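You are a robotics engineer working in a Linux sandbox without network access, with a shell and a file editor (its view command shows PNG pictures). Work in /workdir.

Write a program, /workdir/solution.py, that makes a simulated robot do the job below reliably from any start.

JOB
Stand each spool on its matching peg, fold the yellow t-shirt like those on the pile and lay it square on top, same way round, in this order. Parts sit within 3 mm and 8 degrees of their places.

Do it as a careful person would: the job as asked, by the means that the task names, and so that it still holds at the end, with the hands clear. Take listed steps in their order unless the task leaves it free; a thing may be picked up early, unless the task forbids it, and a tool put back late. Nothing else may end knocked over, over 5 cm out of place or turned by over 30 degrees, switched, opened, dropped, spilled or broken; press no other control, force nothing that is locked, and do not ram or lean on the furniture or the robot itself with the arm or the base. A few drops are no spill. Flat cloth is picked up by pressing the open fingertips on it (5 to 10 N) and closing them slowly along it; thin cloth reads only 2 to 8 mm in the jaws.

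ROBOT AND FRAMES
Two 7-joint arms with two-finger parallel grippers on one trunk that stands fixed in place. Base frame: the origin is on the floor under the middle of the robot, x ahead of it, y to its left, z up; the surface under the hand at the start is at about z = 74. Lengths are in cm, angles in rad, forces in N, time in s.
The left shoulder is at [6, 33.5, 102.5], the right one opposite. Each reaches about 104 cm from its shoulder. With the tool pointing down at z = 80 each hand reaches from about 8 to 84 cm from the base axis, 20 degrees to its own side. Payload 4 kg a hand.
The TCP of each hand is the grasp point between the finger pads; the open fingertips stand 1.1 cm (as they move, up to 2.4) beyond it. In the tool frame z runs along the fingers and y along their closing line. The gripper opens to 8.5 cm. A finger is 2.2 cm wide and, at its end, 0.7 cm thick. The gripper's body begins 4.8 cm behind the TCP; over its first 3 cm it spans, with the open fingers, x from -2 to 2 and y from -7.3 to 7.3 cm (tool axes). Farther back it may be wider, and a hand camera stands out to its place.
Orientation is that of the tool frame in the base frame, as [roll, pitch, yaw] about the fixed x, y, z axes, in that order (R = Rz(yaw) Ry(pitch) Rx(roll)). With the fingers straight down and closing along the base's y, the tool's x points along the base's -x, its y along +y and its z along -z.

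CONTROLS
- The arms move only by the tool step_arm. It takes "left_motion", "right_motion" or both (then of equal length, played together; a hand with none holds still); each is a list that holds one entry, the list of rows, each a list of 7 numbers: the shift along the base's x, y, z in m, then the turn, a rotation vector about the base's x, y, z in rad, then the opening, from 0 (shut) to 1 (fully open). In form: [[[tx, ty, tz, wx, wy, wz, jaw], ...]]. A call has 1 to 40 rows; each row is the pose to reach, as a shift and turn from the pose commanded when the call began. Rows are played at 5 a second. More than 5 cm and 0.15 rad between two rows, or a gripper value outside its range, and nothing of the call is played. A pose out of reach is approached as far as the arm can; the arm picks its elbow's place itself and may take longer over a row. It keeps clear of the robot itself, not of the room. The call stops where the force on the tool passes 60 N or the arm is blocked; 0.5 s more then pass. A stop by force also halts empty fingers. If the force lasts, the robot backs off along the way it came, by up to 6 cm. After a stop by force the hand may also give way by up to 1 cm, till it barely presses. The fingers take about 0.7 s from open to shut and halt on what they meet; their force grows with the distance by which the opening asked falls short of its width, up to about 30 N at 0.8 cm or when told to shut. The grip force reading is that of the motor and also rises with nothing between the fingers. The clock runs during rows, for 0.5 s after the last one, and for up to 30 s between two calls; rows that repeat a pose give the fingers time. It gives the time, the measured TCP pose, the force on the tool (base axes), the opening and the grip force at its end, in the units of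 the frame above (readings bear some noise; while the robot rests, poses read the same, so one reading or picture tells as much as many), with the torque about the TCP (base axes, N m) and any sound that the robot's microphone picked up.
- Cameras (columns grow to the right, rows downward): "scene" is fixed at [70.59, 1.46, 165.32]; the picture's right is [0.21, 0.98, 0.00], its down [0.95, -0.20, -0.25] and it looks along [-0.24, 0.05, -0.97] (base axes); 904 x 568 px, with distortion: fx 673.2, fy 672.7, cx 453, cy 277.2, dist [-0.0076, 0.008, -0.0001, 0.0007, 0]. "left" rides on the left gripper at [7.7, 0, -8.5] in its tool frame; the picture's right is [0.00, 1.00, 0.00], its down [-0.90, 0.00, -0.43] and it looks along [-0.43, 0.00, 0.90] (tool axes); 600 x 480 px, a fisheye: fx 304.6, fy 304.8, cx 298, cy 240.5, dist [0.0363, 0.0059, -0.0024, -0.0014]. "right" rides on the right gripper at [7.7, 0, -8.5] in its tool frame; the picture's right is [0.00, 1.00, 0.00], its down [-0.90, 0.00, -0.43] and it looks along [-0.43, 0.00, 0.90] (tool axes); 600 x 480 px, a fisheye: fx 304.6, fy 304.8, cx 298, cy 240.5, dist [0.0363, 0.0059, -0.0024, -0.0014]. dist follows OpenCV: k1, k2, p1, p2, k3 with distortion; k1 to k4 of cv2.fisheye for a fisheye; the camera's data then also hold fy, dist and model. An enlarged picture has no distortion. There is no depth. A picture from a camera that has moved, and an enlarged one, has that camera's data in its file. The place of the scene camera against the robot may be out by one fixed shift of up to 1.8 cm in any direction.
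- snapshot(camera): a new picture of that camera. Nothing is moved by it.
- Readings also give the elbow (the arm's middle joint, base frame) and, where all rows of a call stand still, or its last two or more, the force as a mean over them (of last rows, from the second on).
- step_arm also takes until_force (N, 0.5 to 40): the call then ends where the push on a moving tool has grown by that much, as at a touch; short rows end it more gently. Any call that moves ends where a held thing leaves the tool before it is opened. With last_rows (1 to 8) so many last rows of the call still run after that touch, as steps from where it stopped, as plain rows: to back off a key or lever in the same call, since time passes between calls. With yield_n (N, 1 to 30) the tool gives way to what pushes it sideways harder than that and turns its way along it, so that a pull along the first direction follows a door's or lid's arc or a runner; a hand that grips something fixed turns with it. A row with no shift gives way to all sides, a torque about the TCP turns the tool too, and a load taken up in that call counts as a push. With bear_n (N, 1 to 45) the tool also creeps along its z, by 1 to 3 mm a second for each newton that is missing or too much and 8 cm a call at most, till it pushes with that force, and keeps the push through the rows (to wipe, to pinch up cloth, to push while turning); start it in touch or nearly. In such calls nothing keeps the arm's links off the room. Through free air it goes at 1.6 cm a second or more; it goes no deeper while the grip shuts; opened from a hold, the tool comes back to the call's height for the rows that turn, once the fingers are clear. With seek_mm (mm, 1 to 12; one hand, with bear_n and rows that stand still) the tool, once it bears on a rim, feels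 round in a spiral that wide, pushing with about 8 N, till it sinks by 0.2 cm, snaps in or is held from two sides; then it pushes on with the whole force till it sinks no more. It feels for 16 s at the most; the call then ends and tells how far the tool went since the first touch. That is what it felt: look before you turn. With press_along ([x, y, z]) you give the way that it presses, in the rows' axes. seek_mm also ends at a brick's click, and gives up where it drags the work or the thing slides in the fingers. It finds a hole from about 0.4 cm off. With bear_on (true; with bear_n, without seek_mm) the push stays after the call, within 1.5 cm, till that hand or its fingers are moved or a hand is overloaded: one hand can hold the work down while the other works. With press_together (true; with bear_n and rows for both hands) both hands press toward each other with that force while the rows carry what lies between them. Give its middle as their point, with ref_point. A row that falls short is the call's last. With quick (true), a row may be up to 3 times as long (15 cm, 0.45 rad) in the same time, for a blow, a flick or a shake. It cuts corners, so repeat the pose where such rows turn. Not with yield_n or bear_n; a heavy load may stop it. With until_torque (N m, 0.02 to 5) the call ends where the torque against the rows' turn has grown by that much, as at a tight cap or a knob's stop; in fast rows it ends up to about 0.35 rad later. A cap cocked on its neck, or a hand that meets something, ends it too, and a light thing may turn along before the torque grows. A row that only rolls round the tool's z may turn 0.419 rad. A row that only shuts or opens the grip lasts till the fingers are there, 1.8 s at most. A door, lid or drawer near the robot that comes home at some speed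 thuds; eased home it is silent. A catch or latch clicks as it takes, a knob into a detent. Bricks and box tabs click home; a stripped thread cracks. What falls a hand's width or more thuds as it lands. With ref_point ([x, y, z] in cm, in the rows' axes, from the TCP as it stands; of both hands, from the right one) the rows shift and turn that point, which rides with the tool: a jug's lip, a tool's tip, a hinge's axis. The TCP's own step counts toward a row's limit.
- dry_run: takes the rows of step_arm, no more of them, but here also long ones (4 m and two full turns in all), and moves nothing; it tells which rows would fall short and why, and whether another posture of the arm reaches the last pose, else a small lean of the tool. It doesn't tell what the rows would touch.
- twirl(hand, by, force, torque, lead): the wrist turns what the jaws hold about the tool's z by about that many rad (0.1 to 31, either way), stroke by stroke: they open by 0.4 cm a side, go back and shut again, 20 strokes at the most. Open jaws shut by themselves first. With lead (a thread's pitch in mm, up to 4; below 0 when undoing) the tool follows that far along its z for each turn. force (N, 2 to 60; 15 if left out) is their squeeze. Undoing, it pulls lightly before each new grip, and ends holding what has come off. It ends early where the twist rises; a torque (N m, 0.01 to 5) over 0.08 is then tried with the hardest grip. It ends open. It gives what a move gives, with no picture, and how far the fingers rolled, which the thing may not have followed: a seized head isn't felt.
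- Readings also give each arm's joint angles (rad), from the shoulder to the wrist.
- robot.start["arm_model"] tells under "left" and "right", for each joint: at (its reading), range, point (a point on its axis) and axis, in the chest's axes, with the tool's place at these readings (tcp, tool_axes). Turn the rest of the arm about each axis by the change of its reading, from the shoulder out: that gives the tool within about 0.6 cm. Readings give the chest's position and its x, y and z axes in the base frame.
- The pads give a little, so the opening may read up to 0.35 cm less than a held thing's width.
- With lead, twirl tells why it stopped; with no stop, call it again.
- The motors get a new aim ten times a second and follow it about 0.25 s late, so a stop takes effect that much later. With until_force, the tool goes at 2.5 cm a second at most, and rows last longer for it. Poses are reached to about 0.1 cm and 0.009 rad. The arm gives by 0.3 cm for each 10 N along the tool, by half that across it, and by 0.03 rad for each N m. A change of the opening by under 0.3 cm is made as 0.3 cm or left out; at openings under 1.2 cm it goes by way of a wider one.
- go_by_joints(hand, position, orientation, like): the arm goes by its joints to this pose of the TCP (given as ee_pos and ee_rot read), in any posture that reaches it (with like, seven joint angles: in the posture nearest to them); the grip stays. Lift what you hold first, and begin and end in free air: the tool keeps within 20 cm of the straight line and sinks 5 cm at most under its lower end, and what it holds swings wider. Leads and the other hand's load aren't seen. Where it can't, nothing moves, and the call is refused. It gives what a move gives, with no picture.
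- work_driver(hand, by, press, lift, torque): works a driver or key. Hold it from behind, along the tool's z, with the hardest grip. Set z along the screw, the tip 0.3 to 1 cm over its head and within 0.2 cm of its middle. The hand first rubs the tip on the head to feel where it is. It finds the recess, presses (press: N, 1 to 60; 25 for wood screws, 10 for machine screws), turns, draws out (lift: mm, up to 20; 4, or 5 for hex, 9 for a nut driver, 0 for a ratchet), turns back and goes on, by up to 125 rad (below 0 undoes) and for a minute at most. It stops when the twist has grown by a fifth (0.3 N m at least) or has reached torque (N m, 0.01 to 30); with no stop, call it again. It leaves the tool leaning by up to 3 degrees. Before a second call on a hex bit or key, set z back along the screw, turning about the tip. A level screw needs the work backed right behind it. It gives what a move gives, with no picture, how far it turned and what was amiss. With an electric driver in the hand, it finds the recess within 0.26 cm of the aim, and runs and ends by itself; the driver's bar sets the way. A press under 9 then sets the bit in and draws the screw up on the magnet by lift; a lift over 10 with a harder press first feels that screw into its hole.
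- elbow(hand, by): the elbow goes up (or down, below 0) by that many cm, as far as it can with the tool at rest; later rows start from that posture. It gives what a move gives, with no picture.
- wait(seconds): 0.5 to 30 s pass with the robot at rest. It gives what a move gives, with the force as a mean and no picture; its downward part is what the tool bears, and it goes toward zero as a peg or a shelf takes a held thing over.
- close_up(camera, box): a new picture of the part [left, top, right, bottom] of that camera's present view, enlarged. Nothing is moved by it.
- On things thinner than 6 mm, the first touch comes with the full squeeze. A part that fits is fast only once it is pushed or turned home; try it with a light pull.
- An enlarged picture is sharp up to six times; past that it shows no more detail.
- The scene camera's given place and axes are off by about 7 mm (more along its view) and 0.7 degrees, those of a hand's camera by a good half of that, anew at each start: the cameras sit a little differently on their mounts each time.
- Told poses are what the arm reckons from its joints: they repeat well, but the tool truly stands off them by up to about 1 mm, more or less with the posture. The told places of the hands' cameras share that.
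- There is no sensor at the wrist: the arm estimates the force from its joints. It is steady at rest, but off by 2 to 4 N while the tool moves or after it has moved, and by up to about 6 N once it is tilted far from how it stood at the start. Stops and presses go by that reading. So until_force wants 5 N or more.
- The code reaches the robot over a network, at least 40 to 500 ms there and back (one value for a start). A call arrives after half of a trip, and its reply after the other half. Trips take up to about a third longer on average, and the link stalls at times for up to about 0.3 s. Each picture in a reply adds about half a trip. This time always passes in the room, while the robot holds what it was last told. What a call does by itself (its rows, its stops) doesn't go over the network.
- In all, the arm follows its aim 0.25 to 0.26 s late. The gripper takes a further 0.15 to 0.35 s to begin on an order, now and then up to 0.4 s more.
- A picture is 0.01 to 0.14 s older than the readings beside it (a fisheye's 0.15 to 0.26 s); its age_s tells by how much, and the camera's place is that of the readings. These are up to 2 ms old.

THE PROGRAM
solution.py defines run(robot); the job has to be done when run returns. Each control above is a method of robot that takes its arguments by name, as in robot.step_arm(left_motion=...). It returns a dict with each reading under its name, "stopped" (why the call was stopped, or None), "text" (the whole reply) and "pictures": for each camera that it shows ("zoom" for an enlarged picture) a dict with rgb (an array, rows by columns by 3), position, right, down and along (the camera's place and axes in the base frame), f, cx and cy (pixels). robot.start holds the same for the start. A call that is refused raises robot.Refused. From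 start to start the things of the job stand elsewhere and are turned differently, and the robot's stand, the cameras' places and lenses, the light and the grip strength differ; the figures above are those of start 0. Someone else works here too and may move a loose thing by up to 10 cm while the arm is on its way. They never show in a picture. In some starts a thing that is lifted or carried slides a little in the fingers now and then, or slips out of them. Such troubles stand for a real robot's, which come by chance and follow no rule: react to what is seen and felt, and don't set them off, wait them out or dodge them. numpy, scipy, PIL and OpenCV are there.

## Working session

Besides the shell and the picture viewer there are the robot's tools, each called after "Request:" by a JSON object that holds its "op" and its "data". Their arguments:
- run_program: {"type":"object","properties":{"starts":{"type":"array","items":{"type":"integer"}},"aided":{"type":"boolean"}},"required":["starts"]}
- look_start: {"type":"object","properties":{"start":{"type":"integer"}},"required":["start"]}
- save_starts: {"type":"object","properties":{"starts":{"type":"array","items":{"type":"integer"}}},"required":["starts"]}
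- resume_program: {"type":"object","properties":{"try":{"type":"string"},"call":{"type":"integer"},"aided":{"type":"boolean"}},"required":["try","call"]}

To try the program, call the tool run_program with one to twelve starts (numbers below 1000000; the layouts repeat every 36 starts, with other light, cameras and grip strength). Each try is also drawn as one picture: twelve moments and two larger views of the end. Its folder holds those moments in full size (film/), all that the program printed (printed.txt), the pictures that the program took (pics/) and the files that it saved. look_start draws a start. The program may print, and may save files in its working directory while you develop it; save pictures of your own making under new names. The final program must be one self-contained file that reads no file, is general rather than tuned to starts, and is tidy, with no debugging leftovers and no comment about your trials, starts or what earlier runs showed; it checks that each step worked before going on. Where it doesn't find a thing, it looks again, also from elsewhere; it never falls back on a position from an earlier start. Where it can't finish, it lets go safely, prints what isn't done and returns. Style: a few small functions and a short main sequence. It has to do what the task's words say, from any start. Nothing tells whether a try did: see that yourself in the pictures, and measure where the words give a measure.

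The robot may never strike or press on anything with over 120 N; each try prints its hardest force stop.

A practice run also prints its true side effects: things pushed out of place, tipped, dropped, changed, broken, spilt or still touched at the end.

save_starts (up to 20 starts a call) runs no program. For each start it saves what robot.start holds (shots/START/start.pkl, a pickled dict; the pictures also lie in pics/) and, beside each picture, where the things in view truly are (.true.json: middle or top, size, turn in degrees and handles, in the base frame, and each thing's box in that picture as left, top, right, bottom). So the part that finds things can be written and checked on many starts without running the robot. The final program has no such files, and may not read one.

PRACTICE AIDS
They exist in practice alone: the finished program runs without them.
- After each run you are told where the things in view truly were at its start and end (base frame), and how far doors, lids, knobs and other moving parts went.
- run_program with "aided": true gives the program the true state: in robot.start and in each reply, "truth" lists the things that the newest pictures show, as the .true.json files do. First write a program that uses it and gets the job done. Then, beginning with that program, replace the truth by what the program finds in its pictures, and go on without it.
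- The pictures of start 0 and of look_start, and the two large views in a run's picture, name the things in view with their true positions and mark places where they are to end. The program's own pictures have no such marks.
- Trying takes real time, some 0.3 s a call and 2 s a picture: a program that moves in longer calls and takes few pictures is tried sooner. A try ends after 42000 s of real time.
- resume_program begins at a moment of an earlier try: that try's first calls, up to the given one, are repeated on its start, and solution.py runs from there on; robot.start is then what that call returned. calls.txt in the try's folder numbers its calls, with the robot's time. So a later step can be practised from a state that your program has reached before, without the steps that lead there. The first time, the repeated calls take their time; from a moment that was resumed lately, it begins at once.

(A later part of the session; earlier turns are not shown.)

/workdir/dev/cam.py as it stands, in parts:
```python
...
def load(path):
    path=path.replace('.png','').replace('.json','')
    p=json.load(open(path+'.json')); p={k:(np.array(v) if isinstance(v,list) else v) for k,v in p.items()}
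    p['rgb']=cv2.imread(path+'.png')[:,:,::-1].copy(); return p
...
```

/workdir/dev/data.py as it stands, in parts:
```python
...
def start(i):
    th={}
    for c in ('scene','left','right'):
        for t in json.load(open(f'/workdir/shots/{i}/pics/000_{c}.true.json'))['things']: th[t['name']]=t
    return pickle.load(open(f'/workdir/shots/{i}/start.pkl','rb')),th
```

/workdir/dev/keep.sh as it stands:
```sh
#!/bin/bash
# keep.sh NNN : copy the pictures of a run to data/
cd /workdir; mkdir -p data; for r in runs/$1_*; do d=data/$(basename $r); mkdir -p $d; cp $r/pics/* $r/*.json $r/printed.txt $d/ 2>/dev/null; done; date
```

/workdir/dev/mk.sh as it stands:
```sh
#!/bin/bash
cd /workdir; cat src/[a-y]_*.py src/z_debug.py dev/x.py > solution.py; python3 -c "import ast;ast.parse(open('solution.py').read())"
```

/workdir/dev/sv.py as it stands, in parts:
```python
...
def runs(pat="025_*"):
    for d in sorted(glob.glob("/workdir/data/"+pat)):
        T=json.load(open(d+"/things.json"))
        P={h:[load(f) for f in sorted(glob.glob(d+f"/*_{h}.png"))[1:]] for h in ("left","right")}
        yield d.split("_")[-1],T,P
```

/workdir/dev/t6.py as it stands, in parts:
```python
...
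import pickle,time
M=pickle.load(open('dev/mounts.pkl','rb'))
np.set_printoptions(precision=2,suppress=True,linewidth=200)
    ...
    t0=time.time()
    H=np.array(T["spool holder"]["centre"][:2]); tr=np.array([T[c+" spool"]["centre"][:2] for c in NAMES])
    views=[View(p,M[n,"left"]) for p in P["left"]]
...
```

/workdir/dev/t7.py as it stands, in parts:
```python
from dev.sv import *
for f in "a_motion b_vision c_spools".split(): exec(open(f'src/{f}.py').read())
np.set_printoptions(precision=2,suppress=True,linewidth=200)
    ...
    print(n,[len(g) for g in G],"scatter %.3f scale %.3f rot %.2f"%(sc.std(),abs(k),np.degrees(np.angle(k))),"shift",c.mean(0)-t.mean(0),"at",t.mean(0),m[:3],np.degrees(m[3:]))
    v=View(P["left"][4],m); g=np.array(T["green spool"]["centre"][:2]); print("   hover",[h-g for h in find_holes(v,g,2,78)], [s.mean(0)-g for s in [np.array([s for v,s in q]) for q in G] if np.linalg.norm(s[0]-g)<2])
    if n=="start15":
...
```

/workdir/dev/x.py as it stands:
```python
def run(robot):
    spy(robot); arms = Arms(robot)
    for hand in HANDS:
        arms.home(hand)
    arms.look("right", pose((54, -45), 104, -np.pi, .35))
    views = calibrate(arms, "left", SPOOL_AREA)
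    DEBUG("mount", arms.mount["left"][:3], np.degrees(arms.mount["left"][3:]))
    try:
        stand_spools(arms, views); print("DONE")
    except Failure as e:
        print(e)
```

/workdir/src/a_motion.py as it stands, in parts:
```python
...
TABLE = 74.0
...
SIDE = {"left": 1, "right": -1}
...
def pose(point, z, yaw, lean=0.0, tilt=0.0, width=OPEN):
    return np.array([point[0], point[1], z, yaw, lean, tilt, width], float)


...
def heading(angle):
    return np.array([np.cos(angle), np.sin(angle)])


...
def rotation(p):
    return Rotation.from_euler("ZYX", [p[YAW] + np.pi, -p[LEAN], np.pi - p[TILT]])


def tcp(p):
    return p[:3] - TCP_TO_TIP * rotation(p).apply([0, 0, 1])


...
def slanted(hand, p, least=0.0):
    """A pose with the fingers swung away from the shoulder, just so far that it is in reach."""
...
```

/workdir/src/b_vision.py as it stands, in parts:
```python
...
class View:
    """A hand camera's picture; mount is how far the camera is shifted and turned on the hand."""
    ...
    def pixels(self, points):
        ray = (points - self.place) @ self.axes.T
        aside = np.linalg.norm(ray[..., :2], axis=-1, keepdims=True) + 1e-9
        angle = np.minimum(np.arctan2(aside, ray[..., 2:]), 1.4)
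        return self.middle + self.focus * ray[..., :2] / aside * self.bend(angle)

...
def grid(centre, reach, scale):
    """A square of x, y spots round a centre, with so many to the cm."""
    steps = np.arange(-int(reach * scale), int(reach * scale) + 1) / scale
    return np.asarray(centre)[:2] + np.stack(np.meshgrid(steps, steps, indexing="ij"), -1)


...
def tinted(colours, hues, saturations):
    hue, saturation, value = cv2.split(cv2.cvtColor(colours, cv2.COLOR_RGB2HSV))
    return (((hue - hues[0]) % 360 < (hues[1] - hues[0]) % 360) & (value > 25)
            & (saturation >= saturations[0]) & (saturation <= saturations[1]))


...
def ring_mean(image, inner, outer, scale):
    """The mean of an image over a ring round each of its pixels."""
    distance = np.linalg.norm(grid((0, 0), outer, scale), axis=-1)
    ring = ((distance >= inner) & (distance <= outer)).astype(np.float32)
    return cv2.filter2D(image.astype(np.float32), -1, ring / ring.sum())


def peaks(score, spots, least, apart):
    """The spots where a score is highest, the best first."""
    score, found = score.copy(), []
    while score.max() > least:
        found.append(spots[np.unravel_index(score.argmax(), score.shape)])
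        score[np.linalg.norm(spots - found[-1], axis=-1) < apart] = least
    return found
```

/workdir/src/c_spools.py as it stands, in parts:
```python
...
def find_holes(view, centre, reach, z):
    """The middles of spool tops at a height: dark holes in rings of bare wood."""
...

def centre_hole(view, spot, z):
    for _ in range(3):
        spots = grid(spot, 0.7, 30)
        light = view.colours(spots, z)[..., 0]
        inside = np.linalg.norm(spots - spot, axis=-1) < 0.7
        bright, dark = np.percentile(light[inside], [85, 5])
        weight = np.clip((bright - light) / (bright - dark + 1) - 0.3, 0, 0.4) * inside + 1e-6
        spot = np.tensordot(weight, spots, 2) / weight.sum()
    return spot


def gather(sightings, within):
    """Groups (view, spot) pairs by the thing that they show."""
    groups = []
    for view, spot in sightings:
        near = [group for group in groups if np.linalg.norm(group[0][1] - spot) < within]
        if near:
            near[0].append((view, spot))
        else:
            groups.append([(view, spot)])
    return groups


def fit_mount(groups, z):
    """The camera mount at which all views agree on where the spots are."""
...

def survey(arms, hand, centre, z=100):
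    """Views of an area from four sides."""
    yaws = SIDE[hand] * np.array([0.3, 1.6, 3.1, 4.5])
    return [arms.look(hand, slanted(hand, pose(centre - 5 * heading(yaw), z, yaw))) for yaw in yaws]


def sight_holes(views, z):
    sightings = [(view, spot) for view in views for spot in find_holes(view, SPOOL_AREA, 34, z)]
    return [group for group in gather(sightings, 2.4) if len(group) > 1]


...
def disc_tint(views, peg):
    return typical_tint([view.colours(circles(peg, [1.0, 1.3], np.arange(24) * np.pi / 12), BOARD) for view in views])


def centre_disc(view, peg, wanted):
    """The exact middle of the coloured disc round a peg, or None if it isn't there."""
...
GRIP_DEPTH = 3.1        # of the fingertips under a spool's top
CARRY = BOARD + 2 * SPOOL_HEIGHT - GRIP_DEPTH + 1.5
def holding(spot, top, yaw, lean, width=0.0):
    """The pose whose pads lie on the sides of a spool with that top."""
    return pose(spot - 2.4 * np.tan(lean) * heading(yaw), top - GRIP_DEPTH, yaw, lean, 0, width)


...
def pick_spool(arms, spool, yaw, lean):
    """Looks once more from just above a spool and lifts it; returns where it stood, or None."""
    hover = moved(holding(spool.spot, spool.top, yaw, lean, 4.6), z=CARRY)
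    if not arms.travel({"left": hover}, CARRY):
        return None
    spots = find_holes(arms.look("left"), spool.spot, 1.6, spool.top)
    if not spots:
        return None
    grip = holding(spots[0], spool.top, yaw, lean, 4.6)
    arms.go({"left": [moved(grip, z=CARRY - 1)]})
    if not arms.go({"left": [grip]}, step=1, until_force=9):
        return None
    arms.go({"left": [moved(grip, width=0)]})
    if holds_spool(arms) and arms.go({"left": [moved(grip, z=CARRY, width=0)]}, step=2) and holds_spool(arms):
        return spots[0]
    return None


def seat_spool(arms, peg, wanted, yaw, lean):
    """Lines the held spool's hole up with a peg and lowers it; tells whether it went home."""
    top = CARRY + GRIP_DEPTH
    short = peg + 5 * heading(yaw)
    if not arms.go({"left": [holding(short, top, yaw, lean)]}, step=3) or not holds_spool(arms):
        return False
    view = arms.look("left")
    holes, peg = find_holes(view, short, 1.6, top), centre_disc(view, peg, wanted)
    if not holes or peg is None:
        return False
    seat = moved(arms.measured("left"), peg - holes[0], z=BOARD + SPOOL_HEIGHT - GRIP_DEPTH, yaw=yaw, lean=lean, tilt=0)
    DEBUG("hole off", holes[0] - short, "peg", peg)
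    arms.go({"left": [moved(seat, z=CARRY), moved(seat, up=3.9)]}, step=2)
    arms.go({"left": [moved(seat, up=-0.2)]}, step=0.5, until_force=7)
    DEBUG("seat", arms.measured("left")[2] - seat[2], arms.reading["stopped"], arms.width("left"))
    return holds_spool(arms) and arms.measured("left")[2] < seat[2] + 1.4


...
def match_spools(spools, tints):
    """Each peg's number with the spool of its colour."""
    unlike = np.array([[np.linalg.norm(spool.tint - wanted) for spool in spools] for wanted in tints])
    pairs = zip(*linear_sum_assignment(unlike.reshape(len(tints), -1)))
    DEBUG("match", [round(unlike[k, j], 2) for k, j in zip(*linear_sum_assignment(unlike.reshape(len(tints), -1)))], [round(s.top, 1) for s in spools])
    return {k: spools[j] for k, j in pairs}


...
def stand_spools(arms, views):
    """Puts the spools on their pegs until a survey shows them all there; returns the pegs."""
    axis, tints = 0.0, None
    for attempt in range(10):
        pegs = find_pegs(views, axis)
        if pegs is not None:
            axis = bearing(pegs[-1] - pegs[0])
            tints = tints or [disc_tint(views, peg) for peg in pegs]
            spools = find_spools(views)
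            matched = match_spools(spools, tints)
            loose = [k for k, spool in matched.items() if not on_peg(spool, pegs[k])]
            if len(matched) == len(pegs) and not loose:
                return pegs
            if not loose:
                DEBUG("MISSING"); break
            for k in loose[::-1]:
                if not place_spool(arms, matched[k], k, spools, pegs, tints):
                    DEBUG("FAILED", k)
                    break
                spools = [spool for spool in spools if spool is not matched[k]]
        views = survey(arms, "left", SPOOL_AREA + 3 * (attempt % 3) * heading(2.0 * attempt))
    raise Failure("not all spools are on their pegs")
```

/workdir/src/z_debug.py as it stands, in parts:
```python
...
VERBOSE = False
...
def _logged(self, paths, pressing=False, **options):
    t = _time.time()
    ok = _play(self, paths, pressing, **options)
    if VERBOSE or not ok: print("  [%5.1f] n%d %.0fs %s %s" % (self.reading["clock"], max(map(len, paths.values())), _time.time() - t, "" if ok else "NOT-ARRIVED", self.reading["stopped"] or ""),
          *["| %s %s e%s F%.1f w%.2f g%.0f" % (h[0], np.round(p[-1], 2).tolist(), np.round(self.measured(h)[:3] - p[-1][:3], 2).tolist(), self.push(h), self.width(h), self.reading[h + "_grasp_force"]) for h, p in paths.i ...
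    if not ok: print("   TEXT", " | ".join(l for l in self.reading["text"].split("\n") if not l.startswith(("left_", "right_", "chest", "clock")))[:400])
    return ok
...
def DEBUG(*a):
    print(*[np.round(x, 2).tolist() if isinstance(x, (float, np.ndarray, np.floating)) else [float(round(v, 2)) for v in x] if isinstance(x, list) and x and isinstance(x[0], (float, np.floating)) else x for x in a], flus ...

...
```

View /workdir/dev/o.jpg

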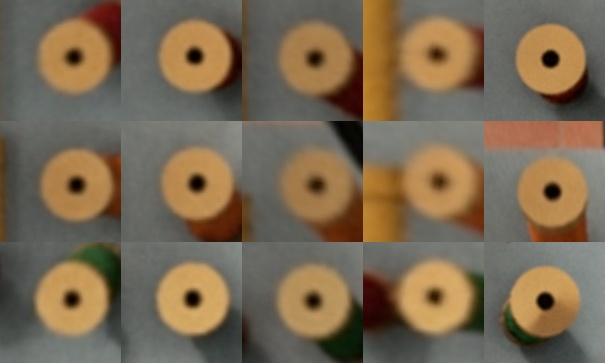

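```bash
cd /workdir; python3 - <<'EOF'
s=open('src/c_spools.py').read()
a,b=s.index("def centre_hole"),s.index("def gather")
s=s[:a]+'''def darkness(light, scale):
    """How much darker than its surroundings each pixel of a small spot is."""
    disc = cv2.getStructuringElement(cv2.MORPH_ELLIPSE, (int(1.5 * scale) | 1,) * 2)
    return 1 - light / cv2.morphologyEx(light, cv2.MORPH_CLOSE, disc)


def centre_hole(view, spot, z):
    for _ in range(3):
        spots = grid(spot, 1.5, 20)
        inside = np.linalg.norm(spots - spot, axis=-1) < 0.7
        dark = darkness(view.colours(spots, z)[..., 0] + 1, 20) * inside
        weight = np.clip(dark / (dark.max() + 1e-6) - 0.35, 0, 0.35) + 1e-9
        spot = np.tensordot(weight, spots, 2) / weight.sum()
    return spot


def close_hole(view, expected, z):
    """The hole of a spool near the fingers, where their shadow may lie on it; or None."""
    spots = grid(expected, 3, 15)
    colours = view.colours(spots, z)
    dark = darkness(cv2.GaussianBlur(colours[..., 0], (5, 5), 0) + 1, 15)
    wooden = ring_mean(tinted(colours, (5, 54), (0.25, 0.9)), 0.6, 1.1, 15) > 0.75
    score = ring_mean(dark, 0, 0.3, 15) - ring_mean(dark, 0.55, 0.9, 15)
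    found = peaks(score * wooden * (np.linalg.norm(spots - expected, axis=-1) < 1.5), spots, 0.35, 3)
    return centre_hole(view, found[0], z) if found else None


'''+s[b:]
a,b=s.index("def survey"),s.index("def sight_holes")
s=s[:a]+'''def survey(arms, hand, centre):
    """Views of an area from several places and sides."""
    side = SIDE[hand]
    return [arms.look(hand, slanted(hand, pose(centre + (x, y * side), z, yaw * side)))
            for x, y, z, yaw in ((-10, -3, 100, 1.6), (9, -5, 95, 1.6), (2, -3, 102, 3.1), (-4, 6, 100, 4.4))]


'''+s[b:]
s=s.replace('''    spots = find_holes(arms.look("left"), spool.spot, 1.6, spool.top)
    if not spots:
        return None
    grip = holding(spots[0], spool.top, yaw, lean, 4.6)''','''    spot = close_hole(arms.look("left"), spool.spot, spool.top)
    if spot is None:
        return None
    grip = holding(spot, spool.top, yaw, lean, 4.6)''').replace("        return spots[0]\n","        return spot\n")
s=s.replace('''    holes, peg = find_holes(view, short, 1.6, top), centre_disc(view, peg, wanted)
    if not holes or peg is None:''','''    hole, peg = close_hole(view, short, top), centre_disc(view, peg, wanted)
    if hole is None or peg is None:
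        DEBUG("NOT SEEN", hole, peg)''').replace("holes[0]","hole")
s=s.replace('''    DEBUG("match", [round(unlike[k, j], 2) for k, j in zip(*linear_sum_assignment(unlike.reshape(len(tints), -1)))], [round(s.top, 1) for s in spools])''','''    DEBUG("match", np.float64([unlike[k, j] for k, j in zip(*linear_sum_assignment(unlike.reshape(len(tints), -1)))]), np.float64([s.top for s in spools]))''')
open('src/c_spools.py','w').write(s)
s=open('src/z_debug.py').read()
s=s.replace("    if VERBOSE or not ok: print(","    if options.get('until_force') and not VERBOSE: return ok\n    if VERBOSE or not ok: print(")
s=s.replace('''if not l.startswith(("left_", "right_", "chest", "clock")))[:400])''','''if not l.startswith(("left", "right", "chest", "clock")))[:250])''').replace('''self.reading["stopped"] or ""),''','''""),''')
open('src/z_debug.py','w').write(s)
EOF
cat > dev/t8.py <<'EOF'
from dev.sv import *
for f in "a_motion b_vision c_spools".split(): exec(open(f'src/{f}.py').read())
np.set_printoptions(precision=2,suppress=True,linewidth=200)
def fake(p):
    R=rotation(p); a=np.radians(25.5)
    return dict(position=tcp(p)+R.apply([7.7,0,-8.5]),right=R.apply([0,1,0]),down=R.apply([-np.cos(a),0,-np.sin(a)]),along=R.apply([-np.sin(a),0,np.cos(a)]),f=304.6,fy=304.6,cx=298,cy=240,dist=np.array([0.0363,0.0059,-0.0024,-0.0014]))
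class A:
    def look(s,h,p): return fake(p)
rng=np.random.default_rng(0)
for hand,cen in (("left",(60,8)),("right",(58,0))):
  E=[]
  for t in range(30):
    pics=survey(A(),hand,np.array(cen,float)); m=rng.normal(size=6)*np.repeat([.25,.004],3)
    sp=np.array([60,8])+rng.uniform(-12,12,(5,2))
    G=[]
    mm=[m+rng.normal(size=6)*np.repeat([.02,.0005],3) for p in pics]
    for s in sp:
        G.append([(View(p,np.zeros(6)),View(p,np.zeros(6)).spot(View(p,k).pixels(np.append(s,78))+rng.normal(size=2)*.1,78)) for p,k in zip(pics,mm)])
    f=fit_mount(G,78); E.append(f-m)
  E=np.array(E); print(hand,E[:,:3].std(0),np.degrees(E[:,3:].std(0)))
# close-range checks
for n,T,P in runs("026_*"):
    pics=P["left"]; m=fit_mount(sight_holes([View(p,np.zeros(6)) for p in pics[:4]],78),78)
    g=np.array(T["green spool"]["centre"][:2]); peg=np.array(T["spool holder"]["centre"][:2])+[9.2,0]
    views=[View(p,m) for p in pics[:4]]; v=View(pics[5],m); short=peg-[5,0]
    h=close_hole(v,short,CARRY+GRIP_DEPTH); d=centre_disc(v,peg,disc_tint(views,peg))
    print(n,close_hole(View(pics[4],m),g,78)-g,h if h is None else h-short,d if d is None else d-peg)
EOF
dev/py dev/t8.py
```

```text
left [0.05 0.07 0.07] [0.11 0.08 0.07]
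right [0.05 0.07 0.05] [0.12 0.07 0.08]
start15 [-0.05  0.04] [-1.13  0.48] [-0.34  0.12]
start18 [-0.03  0.13] [-0.04  0.35] [0.13 0.14]
start19 [-0.07 -0.12] [-0.28 -0.12] [ 0.17 -0.05]
start21 [ 0.19 -0.09] [ 0.39 -0.26] [ 0.06 -0.09]
start23 [-0.01  0.12] [0.04 0.25] [0.03 0.17]
start24 [0.01 0.03] [0.13 0.2 ] [-0.13  0.  ]
```

```bash
cd /workdir; sed -i 's/for attempt in range(10):/for attempt in range(4):/' src/c_spools.py; dev/mk.sh
```

```text
(no output)
```

Request:
{"op": "run_program", "data": {"starts": [25,27], "aided": true}}

```text
start 25: the program ran to its end; ended at 135 s after 80 calls; force stops 0; side effects: none; picture: runs/027_start25/film.png
truly, at the start (base frame, cm): red spool middle [49.3, 3.2, 76.0], turned -29.0 degrees; white spool middle [52.7, 16.3, 76.0], turned -103.0 degrees; blue spool middle [53.1, -4.5, 76.0], turned 25.0 degrees; orange spool middle [61.3, 0.7, 76.0], turned 83.0 degrees; green spool middle [47.1, -12.1, 76.0], turned 5.0 degrees; yellow t-shirt middle [67.5, -30.0, 74.2], its own corners (two of the hem, then the upper outer ends) [[47.0, -45.0, 74.2], [47.0, -14.9, 74.3], [77.6, -6.9, 74.3], [77.6, -53.0, 74.3]], the middle of its top edge [85.5, -30.0, 74.2], 100% lying open; spool holder middle [64.0, 9.5, 76.3], turned 0.0 degrees
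truly, at the end (base frame, cm): red spool middle [54.7, 9.5, 77.6], turned -1.0 degrees; white spool middle [59.3, 9.6, 77.6], turned -82.0 degrees; blue spool middle [64.0, 9.6, 77.6], turned 74.0 degrees; orange spool middle [68.6, 9.5, 77.6], turned 108.0 degrees; green spool middle [73.2, 9.6, 77.6], turned 53.0 degrees; yellow t-shirt middle [67.5, -30.0, 74.2], its own corners (two of the hem, then the upper outer ends) [[47.0, -45.0, 74.2], [47.0, -14.9, 74.3], [77.6, -6.9, 74.3], [77.6, -53.0, 74.3]], the middle of its top edge [85.5, -30.0, 74.2], 100% lying open; spool holder middle [63.9, 9.5, 76.3], turned 0.0 degrees; folded green t-shirt middle [63.7, -66.8, 77.0], turned -104.0 degrees; folded blue t-shirt middle [64.1, -66.5, 75.0], turned -107.0 degrees
mount [0.39, -0.13, 0.55] [-0.21, 0.34, -0.06]
match [0.16, 0.1, 0.18, 0.14, 0.15] [78.0, 78.0, 78.0, 78.0, 77.9]
pick 4 [46.83, -12.16] [46.98, -12.16] 2.3 0.2 3.01
hole off [-0.09, -0.1] peg [73.07, 9.49]
seat -0.07 None 3.01
pick 3 [61.09, 0.66] [61.16, 0.57] 2.6 0.2 2.83
hole off [0.08, -0.2] peg [68.48, 9.39]
seat 0.01 None 2.83
pick 2 [52.89, -4.5] [52.97, -4.58] 2.46 0.2 2.97
hole off [-0.02, -0.11] peg [63.89, 9.48]
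seat -0.03 None 2.87
pick 1 [52.62, 16.27] [52.7, 16.1] 2.79 0.2 2.97
hole off [-0.05, -0.19] peg [59.3, 9.46]
seat -0.03 None 2.97
pick 0 [49.16, 3.25] [49.27, 3.19] 2.53 0.2 2.87
hole off [0.01, -0.22] peg [54.69, 9.42]
seat 0.01 None 2.87
match [0.16, 0.09, 0.03, 0.02, 0.02] [79.6, 79.7, 79.7, 79.7, 79.7]
DONE

start 27: the program ran to its end; ended at 134 s after 80 calls; force stops 0; side effects: none; picture: runs/027_start27/film.png
truly, at the start (base frame, cm): red spool middle [55.5, 6.9, 76.0], turned 129.0 degrees; white spool middle [64.2, 17.6, 76.0], turned -2.0 degrees; blue spool middle [65.3, 6.1, 76.0], turned -34.0 degrees; orange spool middle [54.1, 12.7, 76.0], turned -3.0 degrees; green spool middle [74.2, 12.1, 76.0], turned 73.0 degrees; yellow t-shirt middle [67.5, -15.0, 74.2], its own corners (two of the hem, then the upper outer ends) [[47.0, -30.0, 74.2], [47.0, 0.1, 74.3], [77.6, 8.1, 74.3], [77.6, -38.0, 74.3]], the middle of its top edge [85.5, -15.0, 74.2], 100% lying open; spool holder middle [64.0, 24.5, 76.3], turned 0.0 degrees; folded green t-shirt middle [58.9, -52.5, 77.0], turned -86.0 degrees; folded blue t-shirt middle [59.4, -51.8, 75.0], turned -88.0 degrees
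truly, at the end (base frame, cm): red spool middle [55.0, 24.4, 77.6], turned 157.0 degrees; white spool middle [59.7, 24.4, 77.6], turned 59.0 degrees; blue spool middle [64.3, 24.4, 77.6], turned -9.0 degrees; orange spool middle [68.9, 24.4, 77.6], turned 35.0 degrees; green spool middle [73.5, 24.4, 77.6], turned 90.0 degrees; yellow t-shirt middle [67.5, -15.0, 74.2], its own corners (two of the hem, then the upper outer ends) [[47.0, -30.0, 74.2], [47.0, 0.1, 74.3], [77.6, 8.1, 74.3], [77.6, -38.0, 74.3]], the middle of its top edge [85.5, -15.0, 74.2], 100% lying open; spool holder middle [64.3, 24.5, 76.3], turned 0.0 degrees; folded green t-shirt middle [58.9, -52.5, 77.0], turned -86.0 degrees; folded blue t-shirt middle [59.4, -51.8, 75.0], turned -88.0 degrees
mount [0.12, -0.17, -0.66] [0.06, 0.16, -0.23]
match [0.18, 0.01, 0.03, 0.12, 0.04] [78.0, 78.0, 78.0, 78.0, 78.0]
pick 4 [74.29, 12.12] [74.19, 12.24] 2.84 0.2 3.0
hole off [-0.0, 0.11] peg [73.15, 24.67]
seat -0.01 None 3.0
pick 3 [54.07, 12.84] [54.1, 12.91] 2.54 0.2 2.88
hole off [0.11, 0.14] peg [68.72, 24.65]
seat 0.03 None 2.88
pick 2 [65.34, 6.09] [65.31, 6.26] 2.71 0.2 2.96
hole off [-0.11, 0.14] peg [64.13, 24.64]
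seat 0.04 None 2.96
pick 1 [64.18, 17.68] [64.16, 17.7] 2.08 0.2 2.96
hole off [-0.01, 0.1] peg [59.53, 24.68]
seat 0.04 None 2.96
pick 0 [55.41, 6.98] [55.42, 7.13] 2.65 0.2 3.0
hole off [0.08, 0.1] peg [54.99, 24.69]
seat 0.06 None 3.0
match [0.01, 0.05, 0.03, 0.03, 0.04] [79.6, 79.5, 79.6, 79.6, 79.6]
DONE
```

```bash
cd /workdir; dev/keep.sh 027
```

```text
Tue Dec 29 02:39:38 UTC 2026
```

```bash
cd /workdir; cat > src/d_cloth_vision.py <<'EOF'


# ---------------------------------------------------------------- finding the shirts

YELLOW = (28, 60), (0.48, 1.0)
GREEN = (70, 160), (0.16, 0.8)
PILE_TOP = TABLE + 4.1
FOLD = 9.3              # from the shirt's middle line to a side fold
FOLDED_LENGTH = 19.6

# Half of the open shirt's edge: along it from its middle toward the collar, and across.
HALF_SHIRT = np.array([(-20, 0), (-20, 15), (3.5, 15), (2.3, 18.5), (10.6, 23.3), (17.3, 9), (19.7, 5), (18.5, 0)])


class Place(namedtuple("Place", "centre angle")):
    """Where a shirt lies; the angle is the way that its collar points."""

    def at(self, along, across=0.0):
        return self.centre + along * heading(self.angle) + across * heading(self.angle + np.pi / 2)

    def within(self, spots):
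        return (spots - self.centre) @ heading(self.angle + np.array([0, np.pi / 2]))


def shirt_edge(left=np.inf, right=np.inf):
    """The shirt's edge with its sides folded in so far from its middle line."""
    return np.vstack([np.minimum(HALF_SHIRT, (np.inf, left)), np.minimum(HALF_SHIRT, (np.inf, right))[-2:0:-1] * (1, -1)])


def box_edge(length, width):
    return np.array([(-1, -1), (-1, 1), (1, 1), (1, -1)]) * (length / 2, width / 2)


def find_outline(view, near, z, colour):
    """The spots round the largest patch of a colour near a place, or None."""
    spots = grid(near, 50, 5)
    mask = cv2.morphologyEx(tinted(view.colours(spots, z), *colour).astype(np.uint8), cv2.MORPH_OPEN, np.ones((3, 3)))
    count, labels = cv2.connectedComponents(mask)
    areas = np.bincount(labels[np.linalg.norm(spots - near, axis=-1) < 24], minlength=count + 1)[1:] / 25
    if areas.max() < 130:
        return None
    contours, _ = cv2.findContours(np.uint8(labels == areas.argmax() + 1), cv2.RETR_EXTERNAL, cv2.CHAIN_APPROX_NONE)
    columns, rows = max(contours, key=len)[::2, 0].T
    return spots[rows, columns]


def off_edge(spots, edge):
    """How far each spot is from a closed line of corners."""
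    sides = np.roll(edge, -1, axis=0) - edge
    offsets = spots[:, None] - edge
    share = np.clip((offsets * sides).sum(-1) / ((sides ** 2).sum(-1) + 1e-9), 0, 1)
    return np.linalg.norm(offsets - share[..., None] * sides, axis=-1).min(1)


def middle_of(corners):
    moments = cv2.moments(np.float32(corners))
    return np.array([moments["m10"], moments["m01"]]) / moments["m00"]


def fit_edge(outline, edge, angles):
    """The place at which an edge best covers an outline, and how far they still differ."""
    def errors(fit):
        return off_edge(Place(fit[:2], fit[2]).within(outline), edge)

    starts = [[*Place(middle_of(outline), angle).at(*-middle_of(edge)), angle] for angle in angles]
    best = min((least_squares(errors, start, loss="soft_l1", f_scale=0.5, x_scale=[1, 1, 0.05]) for start in starts),
               key=lambda fit: fit.cost)
    return Place(best.x[:2], best.x[2]), np.percentile(errors(best.x), 99)
EOF
cat > dev/t9.py <<'EOF'
from dev.sv import *
for f in "a_motion b_vision c_spools d_cloth_vision".split(): exec(open(f'src/{f}.py').read())
import pickle,time
M=pickle.load(open('dev/mounts.pkl','rb'))
np.set_printoptions(precision=2,suppress=True,linewidth=200)
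ims=[];ims2=[]
for n,T,P in runs():
    t0=time.time()
    v=View(P["right"][1],M[n,"right"]); o=find_outline(v,np.array([68,-20]),74.3,YELLOW)
    pl,mis=fit_edge(o,shirt_edge(),[-.5,0,.5]); c=np.array(T["yellow t-shirt"]["centre"][:2])-[.5,0]
    g=T["folded green t-shirt"]; tp=Place(np.array(g["centre"][:2]),np.radians(g["yaw"]+90))
    v2=View(P["right"][0],M[n,"right"]); o2=find_outline(v2,np.array([65,-55]),77.3,GREEN)
    p2,m2=fit_edge(o2,box_edge(18.5,17),[-.4,.4]); w=tp.within(o2)
    print(n,pl.centre-c,"%.1f mis %.2f"%(np.degrees(pl.angle),mis),"| pile",tp.within(p2.centre),"%.1f mis %.1f"%(np.degrees(p2.angle-tp.angle),m2),w.min(0),w.max(0),"%.1fs"%(time.time()-t0))
    sp=grid((0,0),13,10); im=v2.colours(tp.centre+sp@np.array([heading(tp.angle),heading(tp.angle+np.pi/2)]),77.3)[...,::-1].astype(np.uint8).copy()
    cv2.polylines(im,[np.int32((box_edge(19.9,18)[:,::-1]+13)*10)],1,(255,0,255)); ims.append(im[::-1,::-1])
cv2.imwrite("dev/o.jpg",np.vstack([np.hstack(ims[:6]),np.hstack(ims[6:])]))
import glob
L={}
for f in glob.glob("runs/02[4-9]*/things.json"):
    T=json.load(open(f)); g=T.get("folded green t-shirt")
    if g: L[int(f.split("start")[1].split("/")[0])%36]=(T["yellow t-shirt"]["centre"][0]-20.5,T["yellow t-shirt"]["centre"][1],*g["centre"][:2],g["yaw"]+90)
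from dev.data import start
for i in range(36):
    T=start(i)[1]; g=T.get("folded green t-shirt")
    if i not in L: L[i]=(T["yellow t-shirt"]["centre"][0]-20.5,T["yellow t-shirt"]["centre"][1],*(g["centre"][:2]+[g["yaw"]+90] if g else [None]*3))
print(" ".join(f"{i}:{L[i]}".replace(" ","") for i in range(36))); pickle.dump(L,open("dev/layouts.pkl","wb"))
EOF
dev/py dev/t9.py
```

```text
start11 [0.18 0.14] -0.2 mis 0.73 | pile [-0.  0.] -0.1 mis 1.3 [-9.29 -8.52] [9.5  8.59] 0.3s
start12 [0.09 0.33] 0.6 mis 0.82 | pile [0.08 0.12] 1.1 mis 1.3 [-9.16 -8.39] [9.62 8.92] 0.2s
start13 [0.02 0.1 ] 0.2 mis 0.89 | pile [-0.18 -0.09] 1.0 mis 1.2 [-9.59 -8.64] [9.51 8.83] 0.2s
start14 [0.05 0.14] 0.3 mis 0.86 | pile [-0.29  0.17] 1.0 mis 1.2 [-9.7  -8.39] [9.23 8.95] 0.2s
start16 [0.07 0.1 ] -0.0 mis 0.86 | pile [-0.29  0.13] 0.5 mis 1.2 [-9.69 -8.44] [9.23 8.9 ] 0.2s
start17 [0.06 0.26] 0.4 mis 0.89 | pile [-0.09  0.12] 1.2 mis 1.3 [-9.5 -8.4] [9.58 9.01] 0.2s
start20 [0.22 0.02] -0.6 mis 0.74 | pile [0.13 0.17] -1.3 mis 1.3 [-9.16 -8.33] [9.66 8.57] 0.2s
start22 [0.13 0.17] -0.1 mis 0.85 | pile [-0.03  0.01] 0.3 mis 1.2 [-9.42 -8.57] [9.5  8.74] 0.2s
start26 [-0.22  0.1 ] 0.1 mis 0.86 | pile [-0.42  0.06] 0.3 mis 1.2 [-9.78 -8.45] [9.14 8.74] 0.2s
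start31 [0.22 0.19] -0.1 mis 0.94 | pile [-0.06 -0.25] 0.5 mis 1.1 [-9.41 -8.81] [9.62 8.6 ] 0.2s
start39 [ 0.08 -0.36] -0.2 mis 0.97 | pile [-0.01 -0.27] -0.2 mis 1.3 [-9.27 -8.72] [9.44 8.16] 0.2s
start9 [ 0.21 -0.06] 0.3 mis 0.77 | pile [ 0.08 -0.19] 0.4 mis 1.2 [-9.22 -8.63] [9.58 8.32] 0.2s
0:(52.0,-15.0,72.7,-51.3,5.0) 1:(47.0,-15.0,62.1,-50.7,7.0) 2:(47.0,-20.0,63.1,-57.3,-25.0) 3:(47.0,-10.0,59.3,-45.4,-15.0) 4:(47.0,-20.0,61.1,-58.6,9.0) 5:(52.0,-25.0,68.2,-60.7,4.0) 6:(47.0,-20.0,58.0,-53.8,4.0) 7:(47.0,-15.0,59.0,-51.8,-20.0) 8:(47.0,-20.0,61.7,-55.5,-25.0) 9:(47.0,-10.0,57.7,-45.1,-7.0) 10:(47.0,-20.0,62.5,-56.3,-13.0) 11:(47.0,-15.0,67.3,-52.5,13.0) 12:(47.0,-20.0,68.5,-57.7,38.0) 13:(47.0,-20.0,70.3,-56.8,36.0) 14:(47.0,-20.0,65.3,-56.7,-8.0) 15:(47.0,-30.0,66.7,-67.9,-23.0) 16:(52.0,-25.0,67.6,-62.8,-6.0) 17:(47.0,-25.0,64.3,-61.7,1.0) 18:(47.0,-20.0,71.5,-57.2,5.0) 19:(47.0,-25.0,68.8,-61.5,-23.0) 20:(47.0,-15.0,60.1,-53.6,16.0) 21:(47.0,-20.0,60.5,-54.1,5.0) 22:(47.0,-10.0,58.6,-46.5,12.0) 23:(52.0,-25.0,75.3,-62.7,32.0) 24:(47.0,-25.0,55.9,-58.0,2.0) 25:(47.0,-30.0,63.7,-66.8,-14.0) 26:(47.0,-15.0,58.1,-53.1,3.0) 27:(47.0,-15.0,58.9,-52.5,4.0) 28:(47.0,-20.0,None,None,None) 29:(47.0,-20.0,None,None,None) 30:(47.0,-20.0,None,None,None) 31:(47.0,-20.0,67.5,-59.2,26.0) 32:(47.0,-25.0,69.1,-63.5,14.0) 33:(52.0,-10.0,None,None,None) 34:(47.0,-20.0,None,None,None) 35:(47.0,-20.0,56.3,-53.8,-2.0)
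```

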